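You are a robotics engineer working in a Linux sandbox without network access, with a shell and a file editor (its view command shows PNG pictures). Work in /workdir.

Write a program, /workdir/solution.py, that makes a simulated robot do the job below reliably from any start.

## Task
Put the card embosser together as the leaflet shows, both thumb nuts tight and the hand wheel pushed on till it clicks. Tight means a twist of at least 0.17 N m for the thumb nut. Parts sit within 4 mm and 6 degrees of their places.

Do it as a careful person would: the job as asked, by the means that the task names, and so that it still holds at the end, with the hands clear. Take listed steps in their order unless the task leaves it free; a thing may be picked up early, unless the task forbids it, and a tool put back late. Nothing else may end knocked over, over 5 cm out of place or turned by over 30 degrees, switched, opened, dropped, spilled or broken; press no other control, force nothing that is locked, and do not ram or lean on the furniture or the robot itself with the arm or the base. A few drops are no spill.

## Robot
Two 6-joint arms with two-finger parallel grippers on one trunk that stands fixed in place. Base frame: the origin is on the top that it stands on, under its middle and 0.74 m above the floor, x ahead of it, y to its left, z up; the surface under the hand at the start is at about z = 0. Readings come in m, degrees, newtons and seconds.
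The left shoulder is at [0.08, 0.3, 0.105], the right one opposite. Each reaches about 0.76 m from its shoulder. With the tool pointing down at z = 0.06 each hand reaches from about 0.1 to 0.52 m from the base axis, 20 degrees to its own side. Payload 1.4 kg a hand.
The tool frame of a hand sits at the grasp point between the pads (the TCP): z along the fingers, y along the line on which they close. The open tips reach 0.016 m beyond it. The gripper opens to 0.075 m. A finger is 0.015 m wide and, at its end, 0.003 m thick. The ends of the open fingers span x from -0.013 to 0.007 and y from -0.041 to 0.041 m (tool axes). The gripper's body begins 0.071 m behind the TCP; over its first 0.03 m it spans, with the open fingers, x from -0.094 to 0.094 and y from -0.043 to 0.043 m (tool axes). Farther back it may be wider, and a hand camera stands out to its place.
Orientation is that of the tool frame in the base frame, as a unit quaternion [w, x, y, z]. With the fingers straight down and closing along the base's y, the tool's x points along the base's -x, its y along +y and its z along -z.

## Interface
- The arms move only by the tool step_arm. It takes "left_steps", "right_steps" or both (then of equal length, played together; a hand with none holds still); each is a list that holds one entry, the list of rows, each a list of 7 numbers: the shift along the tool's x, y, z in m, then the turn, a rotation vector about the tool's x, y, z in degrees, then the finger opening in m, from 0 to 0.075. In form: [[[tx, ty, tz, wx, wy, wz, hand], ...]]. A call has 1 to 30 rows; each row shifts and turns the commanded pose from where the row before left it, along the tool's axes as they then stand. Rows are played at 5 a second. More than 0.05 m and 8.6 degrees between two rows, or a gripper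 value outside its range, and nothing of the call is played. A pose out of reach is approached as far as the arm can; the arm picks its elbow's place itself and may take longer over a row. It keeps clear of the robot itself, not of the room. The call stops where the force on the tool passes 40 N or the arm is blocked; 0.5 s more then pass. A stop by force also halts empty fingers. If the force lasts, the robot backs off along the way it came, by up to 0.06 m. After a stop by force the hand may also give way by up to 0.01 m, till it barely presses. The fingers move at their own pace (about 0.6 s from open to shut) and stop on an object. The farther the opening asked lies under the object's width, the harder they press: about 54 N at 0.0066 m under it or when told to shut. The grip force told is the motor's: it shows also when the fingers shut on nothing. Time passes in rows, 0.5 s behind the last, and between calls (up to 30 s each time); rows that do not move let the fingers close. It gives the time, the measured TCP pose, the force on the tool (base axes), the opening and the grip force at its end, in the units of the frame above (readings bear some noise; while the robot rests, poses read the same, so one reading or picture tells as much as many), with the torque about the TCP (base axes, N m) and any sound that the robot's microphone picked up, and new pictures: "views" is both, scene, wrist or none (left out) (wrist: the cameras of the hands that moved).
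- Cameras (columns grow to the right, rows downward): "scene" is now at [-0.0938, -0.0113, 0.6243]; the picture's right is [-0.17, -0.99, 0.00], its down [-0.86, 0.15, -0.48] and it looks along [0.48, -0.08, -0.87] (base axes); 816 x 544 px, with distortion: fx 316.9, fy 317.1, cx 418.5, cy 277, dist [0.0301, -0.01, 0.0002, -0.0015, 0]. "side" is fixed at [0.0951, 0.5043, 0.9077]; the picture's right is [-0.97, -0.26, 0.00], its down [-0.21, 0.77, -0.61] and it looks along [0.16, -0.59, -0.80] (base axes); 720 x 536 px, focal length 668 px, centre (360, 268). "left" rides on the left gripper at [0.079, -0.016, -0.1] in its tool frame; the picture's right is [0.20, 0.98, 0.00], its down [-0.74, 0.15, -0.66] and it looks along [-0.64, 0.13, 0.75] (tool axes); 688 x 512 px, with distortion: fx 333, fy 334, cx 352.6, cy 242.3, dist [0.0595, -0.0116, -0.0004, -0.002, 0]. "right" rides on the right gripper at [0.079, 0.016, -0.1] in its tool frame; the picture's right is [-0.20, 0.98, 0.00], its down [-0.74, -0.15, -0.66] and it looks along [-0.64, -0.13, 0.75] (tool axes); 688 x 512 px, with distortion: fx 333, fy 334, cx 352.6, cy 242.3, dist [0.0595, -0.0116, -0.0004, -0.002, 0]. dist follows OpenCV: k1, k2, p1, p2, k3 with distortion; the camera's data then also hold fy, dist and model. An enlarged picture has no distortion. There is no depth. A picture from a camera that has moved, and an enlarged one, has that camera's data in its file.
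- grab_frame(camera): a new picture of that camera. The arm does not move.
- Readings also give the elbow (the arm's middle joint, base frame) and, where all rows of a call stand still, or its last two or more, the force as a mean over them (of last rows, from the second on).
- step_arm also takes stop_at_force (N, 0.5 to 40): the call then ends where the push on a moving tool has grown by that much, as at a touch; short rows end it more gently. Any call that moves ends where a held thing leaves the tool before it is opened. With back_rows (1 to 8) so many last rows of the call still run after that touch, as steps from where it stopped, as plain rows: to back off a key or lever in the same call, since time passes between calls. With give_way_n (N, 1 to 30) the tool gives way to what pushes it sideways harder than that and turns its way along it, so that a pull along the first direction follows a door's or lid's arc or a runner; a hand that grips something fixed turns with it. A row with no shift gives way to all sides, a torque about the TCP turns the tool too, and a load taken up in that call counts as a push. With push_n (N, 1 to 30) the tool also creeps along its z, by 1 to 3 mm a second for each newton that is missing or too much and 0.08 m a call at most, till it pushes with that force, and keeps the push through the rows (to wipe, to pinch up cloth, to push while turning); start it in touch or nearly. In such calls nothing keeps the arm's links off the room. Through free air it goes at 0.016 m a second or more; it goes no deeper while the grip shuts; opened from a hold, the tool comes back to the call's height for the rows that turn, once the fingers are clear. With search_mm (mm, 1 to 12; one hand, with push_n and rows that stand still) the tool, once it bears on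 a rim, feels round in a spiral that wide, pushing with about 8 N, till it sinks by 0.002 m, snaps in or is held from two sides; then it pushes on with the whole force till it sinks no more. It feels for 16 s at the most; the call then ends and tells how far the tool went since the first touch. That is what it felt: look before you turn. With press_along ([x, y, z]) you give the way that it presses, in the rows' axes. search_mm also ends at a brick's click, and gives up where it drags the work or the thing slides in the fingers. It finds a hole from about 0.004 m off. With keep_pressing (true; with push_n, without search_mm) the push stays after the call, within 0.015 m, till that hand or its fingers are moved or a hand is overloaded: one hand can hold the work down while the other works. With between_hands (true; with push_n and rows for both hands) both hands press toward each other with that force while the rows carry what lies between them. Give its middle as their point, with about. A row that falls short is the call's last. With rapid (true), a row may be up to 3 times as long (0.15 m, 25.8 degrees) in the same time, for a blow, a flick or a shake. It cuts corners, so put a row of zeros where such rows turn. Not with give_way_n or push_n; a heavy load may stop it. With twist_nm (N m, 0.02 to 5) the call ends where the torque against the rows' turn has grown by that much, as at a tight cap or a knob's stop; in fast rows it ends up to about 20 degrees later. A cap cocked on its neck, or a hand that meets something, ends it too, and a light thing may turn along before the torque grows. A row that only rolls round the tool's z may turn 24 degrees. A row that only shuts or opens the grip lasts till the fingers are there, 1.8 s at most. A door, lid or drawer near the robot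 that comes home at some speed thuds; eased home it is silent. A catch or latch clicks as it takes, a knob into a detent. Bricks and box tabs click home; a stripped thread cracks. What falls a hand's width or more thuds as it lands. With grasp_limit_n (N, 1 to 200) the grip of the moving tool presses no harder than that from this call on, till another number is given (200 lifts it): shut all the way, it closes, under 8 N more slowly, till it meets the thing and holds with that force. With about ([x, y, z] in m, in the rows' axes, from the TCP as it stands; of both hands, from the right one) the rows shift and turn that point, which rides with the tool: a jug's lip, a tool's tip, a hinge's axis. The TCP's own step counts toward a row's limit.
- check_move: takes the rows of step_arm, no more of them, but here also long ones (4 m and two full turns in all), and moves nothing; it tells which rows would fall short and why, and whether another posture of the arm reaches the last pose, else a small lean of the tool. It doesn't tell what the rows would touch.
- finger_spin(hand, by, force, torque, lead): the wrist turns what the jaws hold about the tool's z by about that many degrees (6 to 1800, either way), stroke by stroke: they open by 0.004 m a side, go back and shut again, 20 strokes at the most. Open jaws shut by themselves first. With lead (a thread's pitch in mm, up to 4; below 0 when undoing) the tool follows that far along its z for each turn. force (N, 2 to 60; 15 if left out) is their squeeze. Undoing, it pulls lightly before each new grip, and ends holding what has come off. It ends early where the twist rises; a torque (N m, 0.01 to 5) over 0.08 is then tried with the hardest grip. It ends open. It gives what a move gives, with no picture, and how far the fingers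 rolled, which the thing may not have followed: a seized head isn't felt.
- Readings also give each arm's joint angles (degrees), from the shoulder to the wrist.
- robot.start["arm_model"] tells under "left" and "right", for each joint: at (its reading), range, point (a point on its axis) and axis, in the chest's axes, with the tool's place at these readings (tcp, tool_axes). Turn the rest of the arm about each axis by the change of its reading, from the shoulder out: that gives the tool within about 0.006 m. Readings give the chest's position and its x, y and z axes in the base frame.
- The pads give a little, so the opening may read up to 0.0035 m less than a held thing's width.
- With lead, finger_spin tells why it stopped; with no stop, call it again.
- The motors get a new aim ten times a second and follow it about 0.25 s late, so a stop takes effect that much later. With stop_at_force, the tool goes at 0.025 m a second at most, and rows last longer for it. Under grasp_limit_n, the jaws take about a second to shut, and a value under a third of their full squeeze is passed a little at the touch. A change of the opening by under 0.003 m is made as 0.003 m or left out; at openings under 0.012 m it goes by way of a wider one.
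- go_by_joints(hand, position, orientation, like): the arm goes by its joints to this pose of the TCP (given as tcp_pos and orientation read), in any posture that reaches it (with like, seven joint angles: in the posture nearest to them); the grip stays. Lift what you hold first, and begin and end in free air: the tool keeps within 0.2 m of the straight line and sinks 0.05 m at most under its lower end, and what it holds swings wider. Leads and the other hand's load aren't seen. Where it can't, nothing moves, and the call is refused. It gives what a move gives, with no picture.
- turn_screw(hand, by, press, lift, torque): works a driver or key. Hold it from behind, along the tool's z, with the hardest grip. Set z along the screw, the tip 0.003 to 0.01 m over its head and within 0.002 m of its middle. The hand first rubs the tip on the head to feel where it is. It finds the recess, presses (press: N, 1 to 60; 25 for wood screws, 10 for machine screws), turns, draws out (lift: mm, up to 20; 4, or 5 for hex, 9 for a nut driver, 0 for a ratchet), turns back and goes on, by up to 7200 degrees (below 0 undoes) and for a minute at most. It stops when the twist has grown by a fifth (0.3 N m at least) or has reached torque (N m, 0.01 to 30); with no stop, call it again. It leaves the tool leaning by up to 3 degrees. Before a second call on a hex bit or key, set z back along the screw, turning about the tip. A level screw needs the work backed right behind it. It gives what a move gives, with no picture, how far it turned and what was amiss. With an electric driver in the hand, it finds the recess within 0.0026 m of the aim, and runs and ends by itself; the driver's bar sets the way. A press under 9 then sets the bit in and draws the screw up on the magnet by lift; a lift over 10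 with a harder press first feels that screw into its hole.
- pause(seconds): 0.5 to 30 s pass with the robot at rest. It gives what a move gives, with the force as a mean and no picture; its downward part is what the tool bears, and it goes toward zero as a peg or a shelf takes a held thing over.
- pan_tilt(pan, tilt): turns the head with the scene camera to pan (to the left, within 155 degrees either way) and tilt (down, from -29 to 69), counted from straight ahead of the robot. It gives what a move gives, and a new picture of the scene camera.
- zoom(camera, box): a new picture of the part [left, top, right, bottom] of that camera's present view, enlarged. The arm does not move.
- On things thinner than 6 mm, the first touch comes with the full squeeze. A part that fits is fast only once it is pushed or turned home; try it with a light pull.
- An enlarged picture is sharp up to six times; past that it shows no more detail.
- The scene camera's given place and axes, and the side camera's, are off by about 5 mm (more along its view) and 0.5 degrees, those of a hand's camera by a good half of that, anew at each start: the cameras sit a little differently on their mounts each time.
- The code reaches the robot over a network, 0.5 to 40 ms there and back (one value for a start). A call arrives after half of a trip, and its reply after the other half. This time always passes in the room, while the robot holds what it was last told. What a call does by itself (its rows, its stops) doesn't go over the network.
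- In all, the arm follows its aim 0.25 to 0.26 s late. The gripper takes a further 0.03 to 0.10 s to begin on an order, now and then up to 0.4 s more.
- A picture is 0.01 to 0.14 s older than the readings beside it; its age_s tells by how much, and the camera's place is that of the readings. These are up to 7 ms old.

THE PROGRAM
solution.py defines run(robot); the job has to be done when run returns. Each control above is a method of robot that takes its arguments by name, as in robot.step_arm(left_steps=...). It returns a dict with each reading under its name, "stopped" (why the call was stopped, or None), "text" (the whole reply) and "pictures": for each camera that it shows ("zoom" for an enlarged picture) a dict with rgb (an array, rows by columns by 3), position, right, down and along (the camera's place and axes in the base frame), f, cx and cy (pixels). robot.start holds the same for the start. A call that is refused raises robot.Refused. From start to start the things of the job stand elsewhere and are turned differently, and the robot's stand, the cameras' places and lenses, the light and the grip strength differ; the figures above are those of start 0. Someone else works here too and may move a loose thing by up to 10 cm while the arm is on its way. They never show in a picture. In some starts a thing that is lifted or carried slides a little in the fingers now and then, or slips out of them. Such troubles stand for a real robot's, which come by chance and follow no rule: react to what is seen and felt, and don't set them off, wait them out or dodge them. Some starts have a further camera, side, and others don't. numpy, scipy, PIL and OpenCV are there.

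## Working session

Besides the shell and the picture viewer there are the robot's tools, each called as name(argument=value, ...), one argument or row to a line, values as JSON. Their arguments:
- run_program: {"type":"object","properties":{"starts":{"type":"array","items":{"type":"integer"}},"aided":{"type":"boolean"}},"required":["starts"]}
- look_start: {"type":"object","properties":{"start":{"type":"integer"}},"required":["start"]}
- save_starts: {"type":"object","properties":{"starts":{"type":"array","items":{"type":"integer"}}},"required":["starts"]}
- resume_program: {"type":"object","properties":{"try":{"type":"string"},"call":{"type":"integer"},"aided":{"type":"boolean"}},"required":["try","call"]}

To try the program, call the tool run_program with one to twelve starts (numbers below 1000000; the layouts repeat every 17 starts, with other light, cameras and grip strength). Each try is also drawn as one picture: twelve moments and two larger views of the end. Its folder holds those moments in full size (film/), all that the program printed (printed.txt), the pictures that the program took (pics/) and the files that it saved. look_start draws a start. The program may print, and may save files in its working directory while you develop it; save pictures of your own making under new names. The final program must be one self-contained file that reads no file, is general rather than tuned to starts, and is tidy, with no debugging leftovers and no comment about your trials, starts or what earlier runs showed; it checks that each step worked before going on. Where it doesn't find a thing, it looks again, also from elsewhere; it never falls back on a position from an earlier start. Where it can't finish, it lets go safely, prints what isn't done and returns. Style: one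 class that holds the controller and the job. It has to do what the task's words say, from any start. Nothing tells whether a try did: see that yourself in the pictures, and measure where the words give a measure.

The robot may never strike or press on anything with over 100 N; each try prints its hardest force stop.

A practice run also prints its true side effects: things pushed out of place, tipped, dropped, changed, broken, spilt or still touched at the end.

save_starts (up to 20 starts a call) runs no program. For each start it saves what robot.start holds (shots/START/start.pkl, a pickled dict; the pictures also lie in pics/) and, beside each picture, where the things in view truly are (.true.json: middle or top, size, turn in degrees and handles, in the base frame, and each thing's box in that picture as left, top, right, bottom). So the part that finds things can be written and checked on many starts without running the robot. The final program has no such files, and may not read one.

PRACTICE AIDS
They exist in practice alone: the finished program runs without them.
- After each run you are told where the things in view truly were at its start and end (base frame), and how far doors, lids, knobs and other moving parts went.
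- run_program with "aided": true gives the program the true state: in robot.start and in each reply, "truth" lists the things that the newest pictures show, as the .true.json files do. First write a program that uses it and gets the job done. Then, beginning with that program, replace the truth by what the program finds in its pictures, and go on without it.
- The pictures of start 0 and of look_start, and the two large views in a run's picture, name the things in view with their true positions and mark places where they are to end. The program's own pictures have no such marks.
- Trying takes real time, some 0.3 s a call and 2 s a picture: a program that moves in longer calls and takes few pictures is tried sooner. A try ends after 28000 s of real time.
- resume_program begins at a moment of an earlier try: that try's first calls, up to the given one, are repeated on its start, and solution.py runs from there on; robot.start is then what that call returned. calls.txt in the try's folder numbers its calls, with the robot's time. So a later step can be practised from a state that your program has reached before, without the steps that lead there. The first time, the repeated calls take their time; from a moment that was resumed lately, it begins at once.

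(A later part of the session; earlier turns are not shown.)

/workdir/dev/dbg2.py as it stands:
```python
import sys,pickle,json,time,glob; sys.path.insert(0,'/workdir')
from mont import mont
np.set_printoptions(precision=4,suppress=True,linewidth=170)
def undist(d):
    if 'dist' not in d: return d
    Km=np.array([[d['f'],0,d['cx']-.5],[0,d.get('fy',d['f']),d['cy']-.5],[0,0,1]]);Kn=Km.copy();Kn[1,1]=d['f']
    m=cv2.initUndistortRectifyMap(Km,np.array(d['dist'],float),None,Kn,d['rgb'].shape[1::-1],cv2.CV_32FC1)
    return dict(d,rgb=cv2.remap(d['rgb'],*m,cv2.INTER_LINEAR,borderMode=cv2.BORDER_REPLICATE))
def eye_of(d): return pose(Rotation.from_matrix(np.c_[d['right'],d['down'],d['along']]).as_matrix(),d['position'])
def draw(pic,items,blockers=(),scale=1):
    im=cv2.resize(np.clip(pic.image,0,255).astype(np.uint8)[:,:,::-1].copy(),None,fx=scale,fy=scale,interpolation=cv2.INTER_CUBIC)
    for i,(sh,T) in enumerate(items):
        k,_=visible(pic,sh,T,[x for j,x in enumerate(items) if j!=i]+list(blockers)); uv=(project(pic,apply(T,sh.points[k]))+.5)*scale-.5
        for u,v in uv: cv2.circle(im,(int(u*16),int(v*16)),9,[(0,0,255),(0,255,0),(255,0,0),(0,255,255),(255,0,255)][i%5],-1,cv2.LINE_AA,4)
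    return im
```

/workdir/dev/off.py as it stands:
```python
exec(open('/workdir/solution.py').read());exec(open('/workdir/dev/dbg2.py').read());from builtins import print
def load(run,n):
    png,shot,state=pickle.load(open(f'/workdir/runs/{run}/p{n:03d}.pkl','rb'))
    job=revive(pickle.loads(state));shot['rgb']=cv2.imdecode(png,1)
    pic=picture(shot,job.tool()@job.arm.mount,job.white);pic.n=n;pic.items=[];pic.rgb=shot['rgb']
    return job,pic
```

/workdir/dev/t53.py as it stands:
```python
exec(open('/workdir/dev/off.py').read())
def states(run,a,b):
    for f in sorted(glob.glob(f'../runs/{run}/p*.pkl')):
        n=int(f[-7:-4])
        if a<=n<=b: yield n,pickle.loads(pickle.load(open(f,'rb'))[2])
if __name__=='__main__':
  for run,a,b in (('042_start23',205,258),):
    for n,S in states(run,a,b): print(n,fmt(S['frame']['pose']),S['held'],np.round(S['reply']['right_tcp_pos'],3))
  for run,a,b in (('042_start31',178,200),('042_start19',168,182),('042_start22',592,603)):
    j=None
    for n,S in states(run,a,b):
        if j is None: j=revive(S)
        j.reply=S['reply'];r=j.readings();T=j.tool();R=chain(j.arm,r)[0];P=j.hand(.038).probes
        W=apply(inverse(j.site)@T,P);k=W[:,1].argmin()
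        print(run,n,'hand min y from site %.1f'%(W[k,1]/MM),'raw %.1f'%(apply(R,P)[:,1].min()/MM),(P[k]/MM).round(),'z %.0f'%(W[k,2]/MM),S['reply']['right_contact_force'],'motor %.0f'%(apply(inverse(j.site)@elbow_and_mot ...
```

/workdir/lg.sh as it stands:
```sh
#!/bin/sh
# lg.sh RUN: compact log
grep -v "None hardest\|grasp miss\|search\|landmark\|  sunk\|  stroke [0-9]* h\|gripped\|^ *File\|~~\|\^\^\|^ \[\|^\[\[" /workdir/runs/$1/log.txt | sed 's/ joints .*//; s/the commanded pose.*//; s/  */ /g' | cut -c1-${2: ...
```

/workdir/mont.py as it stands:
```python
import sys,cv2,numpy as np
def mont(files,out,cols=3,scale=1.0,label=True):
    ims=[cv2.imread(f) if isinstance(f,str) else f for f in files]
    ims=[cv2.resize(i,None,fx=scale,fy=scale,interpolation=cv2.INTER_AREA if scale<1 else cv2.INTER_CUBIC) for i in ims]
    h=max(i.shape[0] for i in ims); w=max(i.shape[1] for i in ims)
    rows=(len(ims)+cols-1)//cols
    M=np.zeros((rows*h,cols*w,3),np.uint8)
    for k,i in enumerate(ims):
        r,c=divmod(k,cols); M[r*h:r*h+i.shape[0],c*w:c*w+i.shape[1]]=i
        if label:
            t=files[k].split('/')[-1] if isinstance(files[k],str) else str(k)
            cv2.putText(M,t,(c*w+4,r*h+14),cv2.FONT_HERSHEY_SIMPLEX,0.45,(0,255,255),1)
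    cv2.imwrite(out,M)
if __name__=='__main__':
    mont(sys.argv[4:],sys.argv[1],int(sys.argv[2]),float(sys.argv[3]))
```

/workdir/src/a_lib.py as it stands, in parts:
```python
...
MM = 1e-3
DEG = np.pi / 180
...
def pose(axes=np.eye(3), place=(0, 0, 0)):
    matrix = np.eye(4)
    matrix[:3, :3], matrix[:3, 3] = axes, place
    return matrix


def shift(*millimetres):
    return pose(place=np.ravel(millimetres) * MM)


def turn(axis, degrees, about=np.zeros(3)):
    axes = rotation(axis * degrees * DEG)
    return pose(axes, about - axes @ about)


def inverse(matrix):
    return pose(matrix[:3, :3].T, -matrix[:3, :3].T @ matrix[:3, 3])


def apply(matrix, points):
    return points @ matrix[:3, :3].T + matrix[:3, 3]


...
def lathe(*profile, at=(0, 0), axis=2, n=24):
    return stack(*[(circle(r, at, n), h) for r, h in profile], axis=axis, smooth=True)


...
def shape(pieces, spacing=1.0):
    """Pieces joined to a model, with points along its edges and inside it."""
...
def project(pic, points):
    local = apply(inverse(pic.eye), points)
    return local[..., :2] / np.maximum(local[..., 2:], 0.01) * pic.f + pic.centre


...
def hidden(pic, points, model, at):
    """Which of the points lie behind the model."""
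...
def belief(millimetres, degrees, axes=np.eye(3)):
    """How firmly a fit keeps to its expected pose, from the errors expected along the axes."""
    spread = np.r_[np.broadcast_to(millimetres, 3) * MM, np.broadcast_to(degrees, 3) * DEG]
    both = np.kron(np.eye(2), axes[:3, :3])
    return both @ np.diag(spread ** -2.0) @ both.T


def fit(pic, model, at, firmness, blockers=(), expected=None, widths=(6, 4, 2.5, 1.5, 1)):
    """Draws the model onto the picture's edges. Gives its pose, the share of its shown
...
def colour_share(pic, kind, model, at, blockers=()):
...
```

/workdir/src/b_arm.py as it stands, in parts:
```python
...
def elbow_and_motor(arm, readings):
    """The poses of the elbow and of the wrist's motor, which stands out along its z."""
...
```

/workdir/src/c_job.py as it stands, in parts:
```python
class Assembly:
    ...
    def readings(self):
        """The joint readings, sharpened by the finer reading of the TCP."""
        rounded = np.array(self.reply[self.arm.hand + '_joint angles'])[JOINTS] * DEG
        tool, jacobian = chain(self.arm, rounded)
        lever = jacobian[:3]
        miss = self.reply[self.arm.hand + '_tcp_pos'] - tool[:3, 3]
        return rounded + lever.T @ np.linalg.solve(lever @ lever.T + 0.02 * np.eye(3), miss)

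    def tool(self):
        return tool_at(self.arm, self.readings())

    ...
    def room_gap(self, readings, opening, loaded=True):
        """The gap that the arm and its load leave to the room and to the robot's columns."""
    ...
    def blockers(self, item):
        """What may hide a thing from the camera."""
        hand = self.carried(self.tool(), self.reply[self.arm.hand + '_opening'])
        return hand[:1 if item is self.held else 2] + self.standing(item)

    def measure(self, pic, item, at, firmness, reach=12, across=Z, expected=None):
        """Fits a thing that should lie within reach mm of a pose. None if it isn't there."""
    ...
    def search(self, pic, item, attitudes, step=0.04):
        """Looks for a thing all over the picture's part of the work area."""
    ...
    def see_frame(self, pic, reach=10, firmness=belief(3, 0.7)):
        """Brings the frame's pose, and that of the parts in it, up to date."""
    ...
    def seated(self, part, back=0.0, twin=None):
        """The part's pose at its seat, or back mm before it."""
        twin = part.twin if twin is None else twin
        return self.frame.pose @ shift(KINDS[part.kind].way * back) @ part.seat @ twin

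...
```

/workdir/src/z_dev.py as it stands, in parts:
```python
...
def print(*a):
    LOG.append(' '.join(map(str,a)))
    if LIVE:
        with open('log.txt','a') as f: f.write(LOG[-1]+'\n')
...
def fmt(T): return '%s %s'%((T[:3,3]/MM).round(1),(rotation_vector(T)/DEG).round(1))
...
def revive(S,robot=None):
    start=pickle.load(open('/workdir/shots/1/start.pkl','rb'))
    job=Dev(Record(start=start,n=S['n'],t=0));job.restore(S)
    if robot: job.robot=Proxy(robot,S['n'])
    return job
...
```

```bash
cd /workdir; ./lg.sh 043_start31 220 | sed -n 20,42p; python3 mont.py v/a.png 3 0.62 runs/043_start45/o016.jpg runs/043_start45/o04[5-9].jpg runs/043_start45/o060.jpg runs/043_start50/o016.jpg runs/043_start50/o04[5-9].jpg runs/043_start50/o068.jpg  runs/043_start50/o15[58].jpg
```

```text
 line up 86 height 3.7 off [-0.84 0.15 -0.53]
 seen in 5.5
 down 2.3 [-0.3, 0.4, -1.4]
 seen down 0.7
 placed 95 [('1.00 0.49', '[ 0.8 -0.7 0.1] [-1.3 0.5 -0.1]'), ('1.00 0.49', '[ 0.5 -0.8 0.5] [-1.6 0.6 -0.3]')]
== call 95 t 217 real 216 bearing block
 plan bearing block ease 0.0 [ 4.7 0. 25.7] [ 0. 25. 0.] [ 248. -309.6 3.6] [-0.1 0.6 0.6]
 line up 111 height 3.6 off [-0.47 0.9 -0.16]
 line up 113 height 3.0 off [ 0.25 -0.04 -0.35]
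 seen in 6.9
 down 9.5 [-1.9, -0.4, -0.4]
 seen down 8.8
 see 123 bearing block NONE
 placed 123 [None, ('0.79 0.55', '[ 1.3 -0.1 7.7] [-1.1 -7.7 -0.4]')]
== call 123 t 278 real 247 bearing block
 plan bearing block ease 2.5 [-3.8 0. 26. ] [ 0. -20. 0.] [338.8 40.7 60.3] [ 11.6 -2.2 178.4]
 see 125 bearing block NONE
== call 125 t 285 real 251 bearing block
 plan bearing block ease -3.5 [ 1.9 0. 26.5] [ 0. 10. 0.] [ 199.4 -385.8 4.6] [-0.1 0.9 1.7]
 stage -2.6 ('[-0. 0. 26.7] [ 0. -0. 0.]', '[192. -53.9 -0. ] [ 0. 0. -0.6]')
Trying again: the bearing block is out of reach.
== call 136 t 302 real 266 bearing block
 plan bearing block ease -3.5 [ 1.9 0. 26.5] [ 0. 10. 0.] [ 199.4 -385.8 4.6] [-0.1 0.9 1.7]
```

View /workdir/v/a.png

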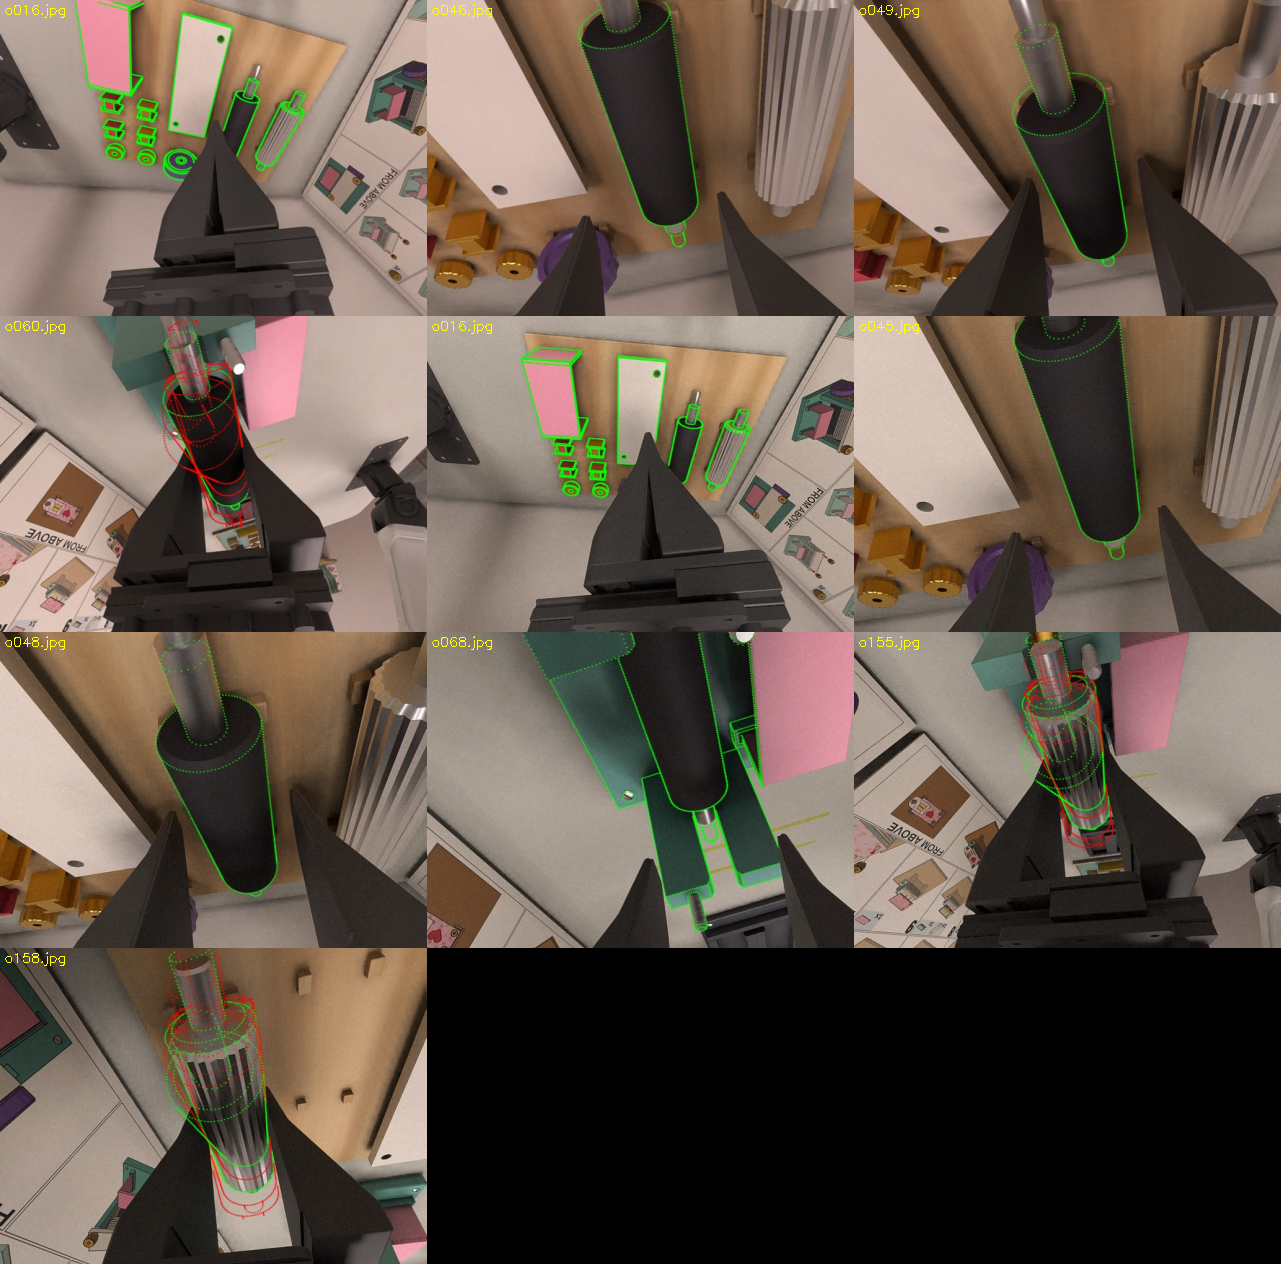

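```bash
cd /workdir; ./lg.sh 043_start50 220 | grep -n -A14 "fluted roller$" | head -40; ls runs/043_start50/o1[4-6]*; python3 mont.py v/a.png 3 0.62 runs/043_start50/o14[0-9].jpg runs/043_start50/o15[0-5].jpg runs/043_start31/o11[5-9].jpg runs/043_start31/o12[0-5].jpg
```

```text
41:== call 138 t 332 real 274 fluted roller
42- plan fluted roller ease 4.0 [-0. -1.3 7.6] [ 7.9 -7.9 89.8] [ 469.1 -334.5 18. ] [ 0.3 -0.1 0.4]
43- see 155 fluted roller NONE
44- see 155 fluted roller NONE
45- see 155 fluted roller NONE
46-Trying again: the fluted roller isn't to be seen in the fingers.
47:== call 155 t 377 real 294 fluted roller
48- see 158 fluted roller NONE
49- see 158 fluted roller NONE
50- see 158 fluted roller NONE
51- plan fluted roller ease 4.0 [-0. -2.6 7.2] [ 15.7 -15.7 89. ] [ 469.3 -333.7 19. ] [-0.4 0.2 0.9]
52- line up 181 height 1.4 off [-1.35 -2.48 0.22]
53- line up 183 height 3.9 off [-1.38 -0.48 0.08]
54- seen in 5.0
55- down 2.1 [0.8, -0.5, -0.3]
56- seen down 1.3
57- placed 191 [('0.98 0.54', '[ 0.8 -1. 0.3] [-0.8 0. 0.2]'), ('1.00 0.52', '[ 0.8 -2.4 0.5] [ 0.2 -0.2 0.4]')]
58-== call 191 t 450 real 332 pressure block
59- plan pressure block ease 2.6 [-2. 0. 25.5] [ 0. -10. 0.] [ 232.2 -387.4 4. ] [-0.6 0.6 -1.7]
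60- line up 208 height 1.5 off [-0.57 -0.67 0.08]
61- line up 210 height 7.5 off [ 0.31 -0.45 0.11]
runs/043_start50/o140.jpg
runs/043_start50/o143.jpg
runs/043_start50/o145.jpg
runs/043_start50/o147.jpg
runs/043_start50/o152.jpg
runs/043_start50/o155.jpg
runs/043_start50/o158.jpg
runs/043_start50/o168.jpg
```

View /workdir/v/a.png

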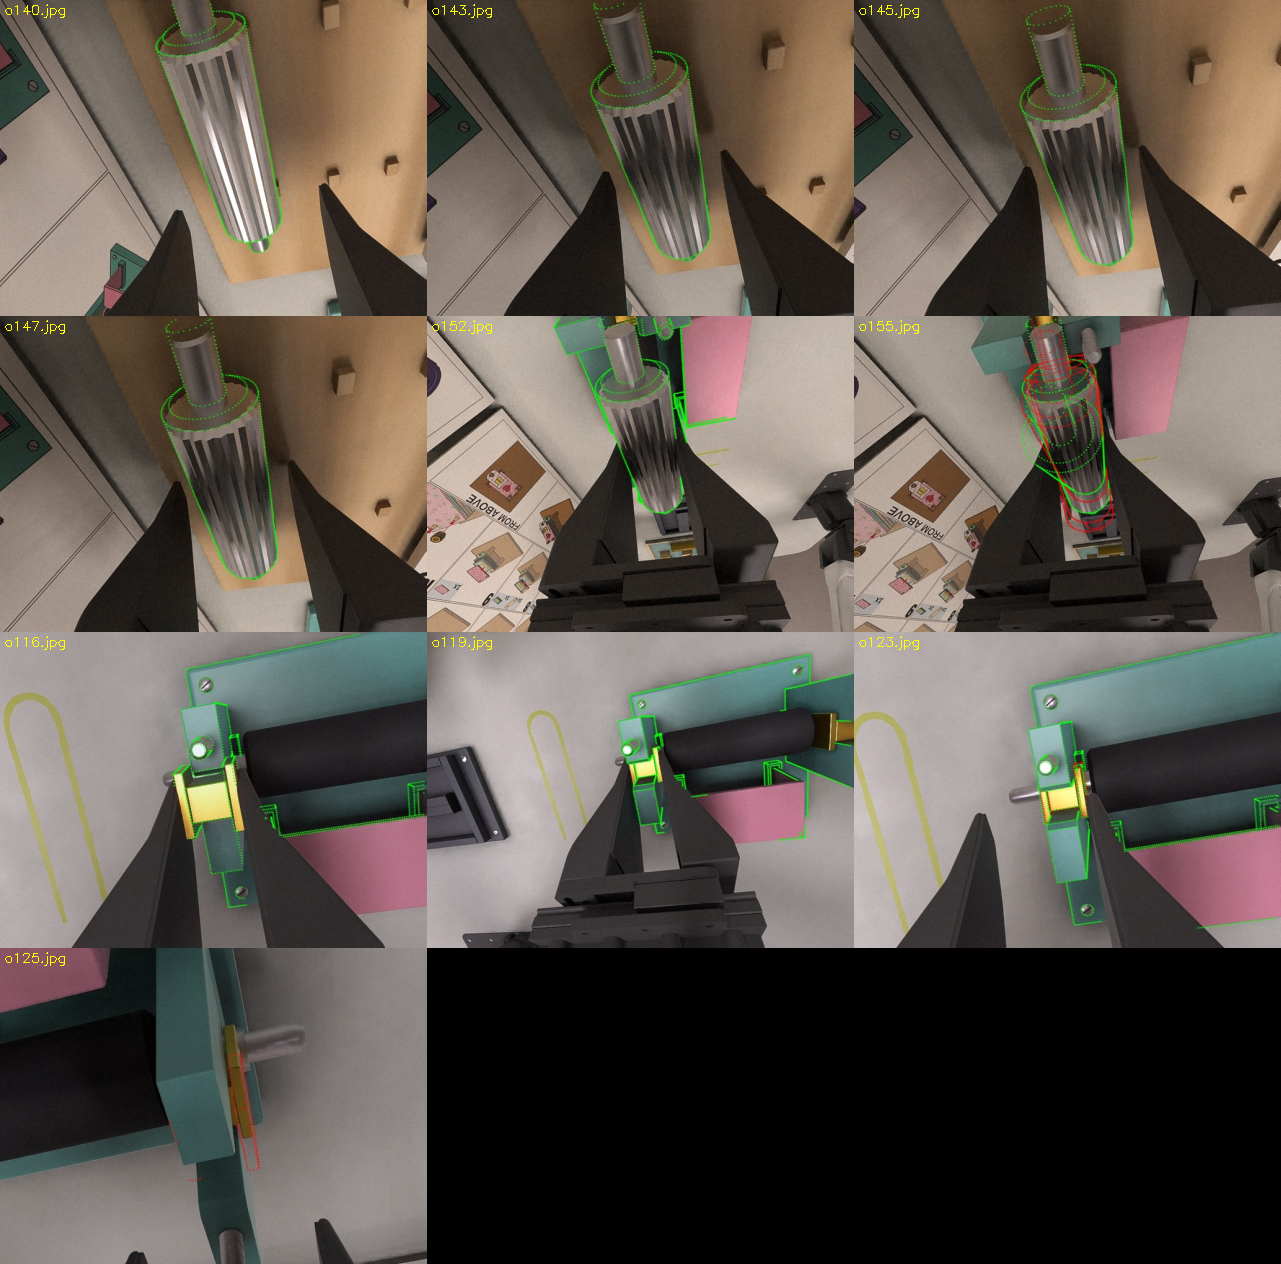

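```bash
cd /workdir/dev; cat > t57.py <<'E'
exec(open('/workdir/dev/off.py').read())
j,pic=load('043_start31',123);p=j.parts[3];j.see_frame(pic);at=j.seated(p);bl=j.blockers(p)
f=fit(pic,p.model,at,belief(3,3),bl);print(f.match,f.share,colour_share(pic,p.kind,p.model,f.pose,bl),fmt(inverse(at)@f.pose))
pts=apply(f.pose,p.model.inside)
for b in bl: pts=pts[~hidden(pic,pts,*b)]
for u,v in project(pic,pts).round().astype(int)[:12]: print(pic.rgb[v,u],pic.tone[v,u])
j,pic=load('043_start52',597);p=j.parts[7];j.see_frame(pic);at=p.pose;bl=j.blockers(p)
f=fit(pic,p.model,at,belief(3,3),bl);print(f.match,f.share,colour_share(pic,p.kind,p.model,f.pose,bl),fmt(inverse(at)@f.pose))
pts=apply(f.pose,p.model.inside)
for b in bl: pts=pts[~hidden(pic,pts,*b)]
for u,v in project(pic,pts).round().astype(int)[:8]: print(pic.rgb[v%512,u%688],pic.tone[v%512,u%688])
for n in (140,143,147):
  j,pic=load('043_start50',n);p=j.parts[4];bl=j.blockers(p)
  for d in (-9,-6,-3,0,3,6,9):
    at=p.pose@shift(0,d,0);f=fit(pic,p.model,at,belief((8,8,3),(1,1,8)),bl,p.pose);print(n,d,'%.2f'%f.match,fmt(f.pose))
E
python3 t57.py; cd ..; python3 mont.py v/a.png 3 0.62 runs/043_start52/o597.jpg runs/043_start22/o599.jpg runs/043_start23/o609.jpg runs/043_start23/o332.jpg runs/043_start42/o393.jpg runs/043_start44/o156.jpg
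```

```text
0.7651006711409396 0.47003154574132494 0.41379312 [ 0.4 -0.3 -1.6] [-0.2 -0.2 -0.7]
[42 35  1] [ 0.0558 -0.9887 -1.0437]
[204 162  65] [ 0.168  -0.8249  0.0418]
[255 224 111] [ 0.0662 -0.6756  0.3376]
[179 156  73] [ 0.0801 -0.7375 -0.0527]
[244 196  83] [ 0.1545 -0.8265  0.2189]
[63 62 46] [-0.0236 -0.3408 -0.8834]
[255 254 164] [-0.0235 -0.4706  0.3675]
[94 69 17] [ 0.1856 -0.9309 -0.6015]
[255 254 164] [-0.0235 -0.4706  0.3675]
[255 231 119] [ 0.0367 -0.6415  0.36  ]
[42 35  1] [ 0.0558 -0.9887 -1.0437]
[204 162  65] [ 0.168  -0.8249  0.0418]
0.9683698296836983 0.6966101694915254 0.5833333 [-1.7 -0.4  3.2] [-0.   1.3  0.2]
[254 239 226] [-0.0542  0.0383  0.3662]
[255 240 225] [-0.0523  0.0343  0.3662]
[89 75 67] [ 0.0471 -0.0076 -0.7309]
[89 75 67] [ 0.0471 -0.0076 -0.7309]
[254 239 226] [-0.0542  0.0383  0.3662]
[254 239 226] [-0.0542  0.0383  0.3662]
[255 240 225] [-0.0523  0.0343  0.3662]
[89 75 67] [ 0.0471 -0.0076 -0.7309]
140 -9 0.47 [ 468.8 -343.1   17.1] [ 0.6 -0.1 -0.7]
140 -6 0.47 [ 468.8 -340.4   16.8] [ 0.3 -0.1 -0.8]
140 -3 0.49 [ 468.9 -337.1   16.8] [ 0.6 -0.1 -0.7]
140 0 0.50 [ 469.6 -332.8   17.4] [ 0.9 -0.1  0.7]
140 3 0.40 [ 470.4 -329.7   14.5] [ 1.  -0.1 -0.8]
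140 6 0.48 [ 470.3 -326.1   11.9] [ 0.4 -0.1 -0.7]
140 9 0.44 [ 469.8 -324.2   12.4] [-1.1 -0.1 -1.2]
143 -9 0.62 [ 470.5 -342.5   17.8] [-0.5 -0.2  1. ]
143 -6 0.66 [ 470.4 -338.3   17.9] [-0.3 -0.2  1. ]
143 -3 0.77 [ 470.3 -334.3   17.8] [-0.4 -0.2  1. ]
143 0 0.78 [ 470.3 -334.3   17.8] [-0.4 -0.2  1. ]
143 3 0.84 [ 470.4 -331.5   17.3] [-1.4 -0.   0.9]
143 6 0.63 [ 470.3 -328.6   17.4] [-1.3 -0.1  0.9]
143 9 0.58 [ 470.2 -325.8   17.5] [-0.9 -0.2  0.9]
147 -9 0.60 [ 469.9 -340.8   19.2] [-0.6 -0.4  1. ]
147 -6 0.63 [ 469.8 -337.2   19.2] [-0.5 -0.4  1. ]
147 -3 0.74 [ 469.7 -333.3   19.3] [-0.3 -0.6  1. ]
147 0 0.72 [ 469.7 -332.8   19.2] [-0.3 -0.4  1. ]
147 3 0.82 [ 469.7 -329.9   18.8] [-1.3 -0.3  0.9]
147 6 0.81 [ 469.7 -329.8   18.7] [-1.3 -0.2  0.9]
147 9 0.59 [ 469.6 -324.1   18.9] [-1.  -0.4  0.9]
```

View /workdir/v/a.png

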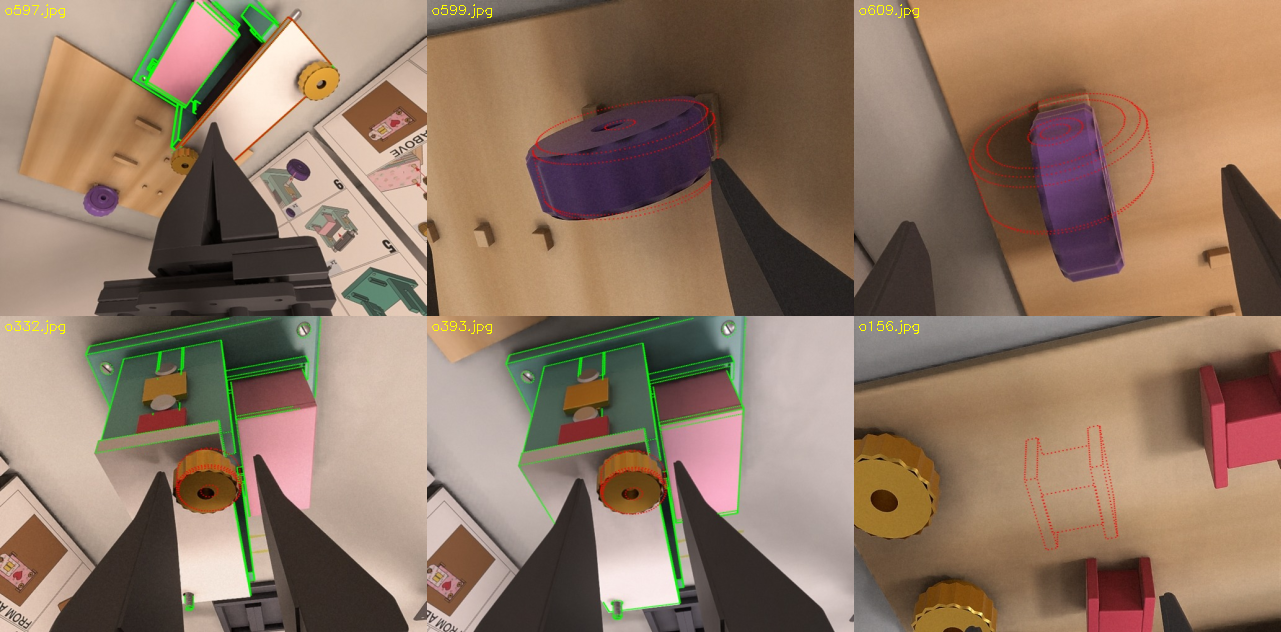

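```bash
cd /workdir; ./lg.sh 043_start19 200 | grep -B6 -A22 "! 305"; ./lg.sh 043_start45 200 | grep -B4 -A12 "! 491" | cut -c1-150;  ./lg.sh 043_start22 200 | grep -B6 -A8 "! 637"| cut -c1-150; cd dev; cat > t58.py <<'E'
exec(open('t53.py').read().split("if __name__")[0])
for run,a,b in (('043_start19',298,330),('043_start45',488,512),('043_start22',636,642)):
    j=None
    for n,S in states(run,a,b):
        j=revive(S);r=j.readings();T=j.tool();e,m=elbow_and_motor(j.arm,r)
        print(run,n,(r/DEG).round(),'goal',(j.arm.goal/DEG).round(),'tool',(T[:3,3]/MM).round(),'elbow',(apply(inverse(j.site),e[:3,3])/MM).round(),'wrist',(apply(inverse(j.site),m[:3,3])/MM).round(),'gap %.1f goal %.1f'%(j.room_gap(r,j.arm.opening,False)/MM,j.room_gap(j.arm.goal,j.arm.opening,False)/MM),'site',(j.site[:3,3]/MM).round(),S['reply']['right_elbow'],(j.arm.offset/DEG).round(1))
E
python3 t58.py
```

```text
 seen in 7.3
 down 0.9 [0.4, -0.2, -1.5]
 seen down 1.2
 placed 297 [('0.88 0.96', '[ 0.6 -0.2 1.2] [ 0.1 0.2 -0.2]'), ('0.88 0.96', '[ 0.6 -0.2 1.2] [ 0.1 0.2 -0.2]')]
== call 299 t 660 real 432 thumb nut
 plan thumb nut ease 1.5 [ 1. 0. 21.2] [0. 5. 0.] [ 246.9 -399.6 3.5] [-0.2 0.1 -0.2]
 ! 305 step_arm None the right forearm leant on something, up to 6 N
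 ! 307 step_arm None the right forearm leant on something, up to 10 N
 ! 309 step_arm None the right forearm leant on something, up to 14 N
 ! 311 step_arm None the right forearm leant on something, up to 15 N
Trying again: the fingers don't get to the thumb nut.
== call 311 t 700 real 451 thumb nut
 ! 312 step_arm None the right forearm leant on something, up to 15 N
 plan thumb nut ease 3.0 [ 3. 0. 20.8] [ 0. 15. 0.] [ 247.5 -401.1 2.2] [0.2 1.1 6.9]
 ! 313 step_arm None the right forearm leant on something, up to 20 N
Trying again: the fingers don't get to the thumb nut.
== call 324 t 736 real 476 thumb nut
 plan thumb nut ease 3.1 [ 1. 0. 21.2] [0. 5. 0.] [ 246.4 -399.2 1.8] [-0.2 0.6 22. ]
 stud 343 0.94 0.46 [-0. 0.3 -0. ] [ 0. -0. -0.]
 gauge -3.4 aside 8.8
 line up 355 height 2.9 off [ 0.51 -1.37 -0.13]
 line up 358 height 5.4 off [ 0.38 1.23 -0.19]
 line up 361 height 5.3 off [ 0.54 0.44 -0.18]
 seen in 5.5
 down 6.1 [0.1, -0.6, 1.3]
 seen down 5.7
 placed 370 [('0.87 1.00', '[ 1.1 -0.8 5.5] [-1.6 1.2 -0.1]'), ('0.86 1.00', '[ 1.2 -0.7 5.3] [-1.4 1. -0.2]')]
 stroke 60 10
 ! 471 step_arm stopped in row 12 (right hand): the torque grew by the amount asked; 
 moored [ 0.07 0.04 -0.05 0.02 -0.09 -0.9 ]
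 final 0.7086722630492842
== call 488 t 1224 real 651 thumb nut
 plan thumb nut ease 4.0 [-3. 0. 20.8] [ 0. -15. 0.] [ 178.2 -386.2 6.7] [-1.1 0.6 -0. ]
 ! 491 step_arm None right hand out of reach, approached as far as the arm can: row 3 (row 3: the arm would meet the robot's body; short by 0.007 m an
 ! 492 step_arm None right hand out of reach, approached as far as the arm can: row 1 (row 1: the arm would meet the robot's body; short by 0.013 m an
 ! 494 step_arm None right hand out of reach, approached as far as the arm can: row 1 (row 1: the arm would meet the robot's body; short by 0.033 m an
 ! 496 step_arm None right hand out of reach, approached as far as the arm can: row 1 (row 1: the arm would meet the robot's body; short by 0.043 m an
 ! 498 step_arm None right hand out of reach, approached as far as the arm can: row 1 (row 1: the arm would meet the robot's body; short by 0.044 m an
 ! 500 step_arm None right hand out of reach, approached as far as the arm can: row 1 (row 1: the arm would meet the robot's body; short by 0.043 m an
Trying again: the fingers don't get to the thumb nut.
== call 500 t 1237 real 658 thumb nut
 moored [ 0.12 0.02 -0.02 0.03 -0.02 -0. ]
 plan thumb nut ease 3.8 [-4.9 0. 20.1] [ 0. -25. 0.] [ 175.6 -389.1 5.9] [ 0.5 1.1 -4.2]
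 stud 516 0.95 1.00 [-0.1 0. -0. ] [0. 0. 0.]
 gauge -1.7 aside 8.4
 line up 528 height 1.9 off [ 0.32 -1.05 0.16]
 see 599 hand wheel NONE
== call 599 t 1592 real 820 hand wheel
 plan hand wheel ease -0.1 [0. 4.7 7.5] [-10.2 10.2 89.6] [ 291.7 -368.1 31.3] [1. 0.1 5.4]
 stage 2.3 ('[0. 2.5 7.3] [-14.9 14.9 89.1]', '[189.3 -50. 26. ] [0. 0. 0.2]')
== call 625 t 1656 real 857 hand wheel
 plan hand wheel ease 2.3 [0. 4.3 7.6] [-7.9 7.9 89.8] [188.5 -52.3 27.2] [-1.8 0.6 0.2]
 ! 637 step_arm None right hand out of reach, approached as far as the arm can: row 14 (row 14: the arm would meet the other arm; short by 0.006 m and
 ! 638 step_arm None right hand out of reach, approached as far as the arm can: row 1 (row 1: the arm would meet the other arm; short by 0.006 m and 1
 line up 642 height 8.6 off [ 2.36 -0.23 -10.9 ]
 line up 644 height 3.1 off [-0.83 -0.01 -2.96]
 line up 646 height 4.5 off [ 1.48 -0.08 1.28]
 line up 648 height 2.1 off [ 0.69 -0.12 -4.9 ]
 line up 650 height 3.2 off [-0.76 -0.3 -7.04]
 line up 652 height 2.0 off [-0.93 -0.17 -2.33]
 seen in 5.4
043_start19 299 [41. 18. 77. 81. 88. 78.] goal [41. 17. 77. 81. 87. 80.] tool [305. -26. 158.] elbow [-201. -217.  357.] wrist [ 19. -20. 328.] gap 20.0 goal 20.0 site [339. -18.  -0.] [0.1352, -0.234, 0.357] [ 0.   0.2 -0.4 -1.1  2.1  1. ]
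043_start19 301 [-19.  -1. 118.  69.  91. -34.] goal [-19.  -1. 118.  68.  91. -35.] tool [ 244. -396.   76.] elbow [-260. -289.  369.] wrist [   4. -376.  233.] gap 7.8 goal 4.6 site [339. -18.  -0.] [0.0751, -0.305, 0.369] [ 0.   0.2 -0.4 -1.1  2.1  1. ]
043_start19 304 [-20.   4. 125.  58.  91. -32.] goal [-20.   4. 125.  57.  91. -32.] tool [ 248. -400.   28.] elbow [-239. -297.  369.] wrist [   8. -382.  186.] gap -0.0 goal -0.3 site [339. -18.  -0.] [0.0961, -0.3131, 0.3679] [ 0.   0.2 -0.4 -1.1  2.1  1. ]
043_start19 306 [-20.   5. 124.  57.  90. -30.] goal [-20.   6. 124.  57.  90. -29.] tool [ 249. -397.   24.] elbow [-233. -299.  368.] wrist [  11. -384.  181.] gap -1.1 goal -6.2 site [339. -18.  -0.] [0.1019, -0.3151, 0.3679] [ 0.   0.2 -0.4 -1.1  2.1  1. ]
043_start19 308 [-20.   5. 124.  58.  90. -28.] goal [-21.   6. 124.  57.  90. -29.] tool [ 248. -395.   25.] elbow [-233. -299.  368.] wrist [  11. -384.  181.] gap -1.6 goal -9.1 site [339. -18.  -0.] [0.1031, -0.315, 0.3681] [ 0.   0.2 -0.4 -1.1  2.1  1. ]
043_start19 310 [-20.   5. 124.  58.  90. -28.] goal [-21.   6. 124.  58.  90. -28.] tool [ 248. -395.   25.] elbow [-233. -299.  368.] wrist [  11. -384.  181.] gap -1.8 goal -10.0 site [339. -18.  -0.] [0.1031, -0.315, 0.3681] [ 0.   0.2 -0.4 -1.1  2.1  1. ]
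043_start19 314 [-16.   9. 112.  73.  96. -35.] goal [-14.   8. 113.  74.  97. -36.] tool [ 254. -404.   70.] elbow [-218. -300.  366.] wrist [  36. -369.  211.] gap 5.2 goal 10.1 site [339. -18.  -0.] [0.117, -0.316, 0.366] [ 0.   0.2 -0.4 -1.1  2.1  1. ]
043_start19 317 [-16.  12. 120.  62.  96. -36.] goal [-14.  12. 121.  62.  97. -36.] tool [ 250. -403.   23.] elbow [-204. -303.  363.] wrist [  32. -368.  164.] gap 5.9 goal 7.8 site [339. -18.  -0.] [0.1313, -0.32, 0.363] [ 0.   0.2 -0.4 -1.1  2.1  1. ]
043_start19 319 [-15.  12. 120.  62.  96. -35.] goal [-14.  12. 120.  62.  97. -35.] tool [ 250. -404.   23.] elbow [-202. -304.  363.] wrist [  33. -367.  163.] gap 5.7 goal 6.1 site [339. -18.  -0.] [0.133, -0.3199, 0.3629] [ 0.   0.2 -0.4 -1.1  2.1  1. ]
043_start19 321 [-15.  12. 120.  62.  97. -35.] goal [-14.  12. 120.  62.  97. -35.] tool [ 251. -402.   24.] elbow [-204. -302.  363.] wrist [  33. -362.  163.] gap 7.0 goal 6.2 site [339. -18.  -0.] [0.1319, -0.319, 0.3631] [ 0.   0.2 -0.4 -1.1  2.1  1. ]
043_start19 323 [-14.  11. 121.  61.  98. -35.] goal [-14.  12. 121.  62.  97. -35.] tool [ 251. -402.   24.] elbow [-206. -301.  364.] wrist [  33. -358.  164.] gap 6.8 goal 6.3 site [339. -18.  -0.] [0.1299, -0.3172, 0.364] [ 0.   0.2 -0.4 -1.1  2.1  1. ]
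043_start19 327 [-17.  -1. 119.  68.  91. -39.] goal [-17.  -1. 119.  68.  92. -40.] tool [ 246. -395.   70.] elbow [-260. -289.  369.] wrist [   5. -370.  228.] gap 10.1 goal 7.8 site [339. -18.  -0.] [0.0759, -0.305, 0.369] [ 0.   0.2 -0.4 -1.1  2.1  1. ]
043_start19 330 [-17.   3. 127.  57.  90. -41.] goal [-17.   3. 126.  56.  91. -42.] tool [ 247. -394.   23.] elbow [-243. -294.  369.] wrist [   5. -369.  181.] gap 6.4 goal 7.0 site [339. -18.  -0.] [0.093, -0.3099, 0.3691] [ 0.   0.2 -0.4 -1.1  2.1  1. ]
043_start45 488 [34. 24. 67. 84. 90. 73.] goal [34. 24. 67. 85. 90. 75.] tool [339. -65. 160.] elbow [-197. -163.  346.] wrist [ 41.  -5. 327.] gap 20.0 goal 20.0 site [364. -65.  -0.] [0.1651, -0.23, 0.347] [-0.   0.7  0.2  4.2  0.4 -1.8]
043_start45 490 [-35. -35. 138.  60.  82. -32.] goal [-35. -34. 138.  59.  82. -33.] tool [ 171. -383.   77.] elbow [-408. -161.  325.] wrist [-159. -339.  258.] gap 3.9 goal 6.4 site [364. -65.  -0.] [-0.0459, -0.225, 0.323] [-0.   0.7  0.2  4.2  0.4 -1.8]
043_start45 493 [-36. -33. 140.  56.  82. -32.] goal [-36. -33. 140.  56.  82. -32.] tool [ 173. -388.   65.] elbow [-402. -163.  328.] wrist [-157. -344.  245.] gap 5.4 goal 5.4 site [364. -65.  -0.] [-0.0399, -0.2259, 0.326] [-0.   0.7  0.2  4.2  0.4 -1.8]
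043_start45 495 [-36. -33. 140.  56.  82. -32.] goal [-36. -33. 140.  56.  82. -32.] tool [ 173. -387.   65.] elbow [-402. -163.  328.] wrist [-157. -344.  245.] gap 5.4 goal 5.4 site [364. -65.  -0.] [-0.0399, -0.2259, 0.326] [-0.   0.7  0.2  4.2  0.4 -1.8]
043_start45 497 [-36. -33. 140.  56.  82. -32.] goal [-36. -33. 140.  56.  82. -32.] tool [ 173. -387.   64.] elbow [-402. -163.  328.] wrist [-157. -344.  245.] gap 5.3 goal 5.3 site [364. -65.  -0.] [-0.0399, -0.2259, 0.326] [-0.   0.7  0.2  4.2  0.4 -1.8]
043_start45 499 [-36. -33. 140.  56.  82. -32.] goal [-36. -33. 140.  56.  82. -32.] tool [ 173. -387.   64.] elbow [-402. -163.  328.] wrist [-157. -344.  245.] gap 5.3 goal 5.3 site [364. -65.  -0.] [-0.0399, -0.2259, 0.326] [-0.   0.7  0.2  4.2  0.4 -1.8]
043_start45 504 [-49. -38. 140.  61.  69. -55.] goal [-49. -38. 140.  61.  69. -56.] tool [ 167. -387.   75.] elbow [-396. -129.  316.] wrist [-196. -360.  253.] gap 6.2 goal 4.4 site [364. -65.  -0.] [-0.034, -0.1919, 0.313] [-0.   0.7  0.2  4.2  0.4 -1.8]
043_start45 507 [-48. -36. 150.  49.  69. -55.] goal [-48. -37. 150.  49.  69. -54.] tool [ 171. -389.   29.] elbow [-393. -134.  320.] wrist [-193. -360.  207.] gap 6.2 goal 6.6 site [364. -65.  -0.] [-0.031, -0.1978, 0.3181] [-0.   0.7  0.2  4.2  0.4 -1.8]
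043_start45 509 [-48. -39. 152.  47.  70. -51.] goal [-47. -39. 152.  47.  70. -50.] tool [ 171. -390.   28.] elbow [-400. -129.  314.] wrist [-195. -355.  208.] gap 10.1 goal 9.2 site [364. -65.  -0.] [-0.0379, -0.1931, 0.3109] [-0.   0.7  0.2  4.2  0.4 -1.8]
043_start22 639 [ 73.  50.  39.  80. 141. -18.] goal [ 73.  50.  39.  80. 141. -18.] tool [324.  99. 166.] elbow [-210.  -72.  274.] wrist [-124.  213.  274.] gap 20.0 goal 20.0 site [334. -14.  -0.] [0.1229, -0.0881, 0.2761] [ 0.   0.5 -0.4 -0.   1.1  3. ]
043_start22 642 [ 73.  54.  61.  58. 142. -19.] goal [ 73.  52.  62.  59. 142. -19.] tool [330.  98.  43.] elbow [-205.  -61.  260.] wrist [-116.  221.  143.] gap 14.0 goal 20.0 site [334. -14.  -0.] [0.1291, -0.0781, 0.2619] [ 0.   0.5 -0.4 -0.   1.1  3. ]
```

```bash
cd /workdir/dev; cat > t59.py <<'E'
exec(open('/workdir/dev/off.py').read())
import re
STUB=shape([lathe((4, 73), (4, 87), (2, 90), axis=1)],0.5)
def ev(j,pic,p,at):
    out=[]
    for T in (at,at@turn(Z,180)):
        bl=j.blockers(p)+[(p.coarse,at)]*0
        body=shape([lathe((16,-48),(16,48),axis=1),lathe((6,-70),(6,70),axis=1)],3)
        f=fit(pic,STUB,T,belief(1,0.1),bl+[(body,T)],widths=(2.5,1.5,1))
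        out.append('%.2f/%.2f'%(f.match,f.share))
    return out
for run in sorted(glob.glob('../runs/04[23]_start*')):
    run=run.split('/')[-1];log=open(f'../runs/{run}/log.txt').read()
    m=re.search(r'== call (\d+) .* rubber roller',log);m2=re.search(r'== call (\d+) .* bearing block',log)
    if not m: continue
    a,b=int(m[1]),int(m2[1]);ns=[int(f[-7:-4]) for f in sorted(glob.glob(f'../runs/{run}/p*.pkl'))]
    j0,_=load(run,max(n for n in ns if n<=a));T0=j0.parts[1].pose
    s=int(re.search(r'search (\d+) rubber roller \S+ match',log)[1])
    res=[]
    for n in [s]+[n for n in ns if a<n<=b][:2]+[b]:
        j,pic=load(run,n);p=j.parts[1]
        if n==b: j.see_frame(pic)
        f=j.measure(pic,p,T0 if n==s else j.seated(p) if n==b else p.pose,belief((8,8,3),(1,1,8)),10)
        res.append((n,f and ev(j,pic,p,f.pose)))
    print(run,res,flush=True)
E
python3 t59.py
```

```text
042_start19 [(16, ['0.72/1.00', '0.00/0.05']), (48, ['0.68/0.74', '0.00/0.00']), (51, ['0.97/0.26', '0.05/0.40']), (70, ['0.77/0.75', '0.00/0.00'])]
042_start22 [(16, ['0.82/1.00', '0.00/0.00']), (53, ['0.78/0.76', '0.00/0.00']), (56, ['0.74/0.27', '0.40/0.35']), (75, ['0.80/0.75', '0.00/0.00'])]
042_start23 [(16, ['0.83/1.00', '0.00/0.00']), (48, ['0.71/0.76', '0.00/0.00']), (51, ['1.00/0.26', '0.03/0.25']), (71, ['0.79/0.76', '0.00/0.00'])]
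042_start28 [(16, ['0.60/1.00', '0.00/0.00']), (50, ['0.64/0.83', '0.00/0.00']), (53, ['0.84/0.48', '0.12/0.30']), (72, ['0.81/0.73', '0.00/0.00'])]
042_start30 [(16, ['0.34/1.00', '0.08/0.72']), (46, ['0.61/0.76', '0.00/0.00']), (49, ['0.95/0.32', '0.06/0.36']), (70, ['0.80/0.75', '0.00/0.00'])]
042_start31 [(16, ['0.86/1.00', '0.00/0.00']), (46, ['0.64/0.75', '0.00/0.00']), (49, ['0.85/0.21', '0.12/0.38']), (68, ['0.80/0.74', '0.00/0.00'])]
043_start19 [(16, ['0.72/1.00', '0.00/0.00']), (47, ['0.65/0.76', '0.00/0.00']), (50, ['1.00/0.27', '0.02/0.33']), (71, ['0.87/0.70', '0.00/0.00'])]
043_start22 [(16, ['0.75/1.00', '0.00/0.00']), (48, ['0.77/0.76', '0.00/0.00']), (51, ['0.92/0.30', '0.19/0.33']), (72, ['0.82/0.74', '0.00/0.00'])]
043_start23 [(16, ['0.86/1.00', '0.00/0.00']), (47, ['0.71/0.76', '0.00/0.00']), (50, ['1.00/0.24', '0.14/0.30']), (74, ['0.74/0.76', '0.00/0.00'])]
043_start31 [(16, ['0.81/1.00', '0.00/0.00']), (46, ['0.68/0.75', '0.00/0.00']), (49, ['0.97/0.23', '0.15/0.40']), (71, ['0.84/0.70', '0.00/0.00'])]
043_start42 [(16, ['0.50/1.00', '0.26/0.68']), (47, ['0.59/0.79', '0.00/0.00']), (50, ['1.00/0.26', '0.03/0.22']), (71, ['0.70/0.74', '0.00/0.00'])]
043_start44 [(16, ['0.71/1.00', '0.33/0.68']), (45, ['0.59/0.75', '0.00/0.00']), (48, ['0.88/0.20', '0.05/0.44']), (69, ['0.77/0.73', '0.00/0.00'])]
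043_start45 [(16, ['0.00/0.00', '0.60/1.00']), (46, ['0.35/0.70', '0.00/0.00']), (49, ['0.30/0.37', '0.77/0.33']), (98, ['0.44/0.68', '0.00/0.00'])]
043_start49 [(16, ['0.61/1.00', '0.72/0.12']), (47, ['0.60/0.68', '0.00/0.00']), (50, ['0.00/0.05', '0.05/0.73']), (72, ['0.76/0.71', '0.00/0.00'])]
043_start50 [(16, ['0.00/0.00', '0.77/1.00']), (45, ['0.56/0.60', '0.00/0.00']), (48, ['0.50/0.17', '0.82/0.20']), (68, ['0.10/0.66', '0.00/0.00'])]
043_start52 [(16, ['0.73/1.00', '0.21/0.73']), (47, ['0.64/0.71', '0.00/0.00']), (50, ['0.00/0.08', '0.05/0.44']), (71, ['0.75/0.71', '0.00/0.00'])]
```

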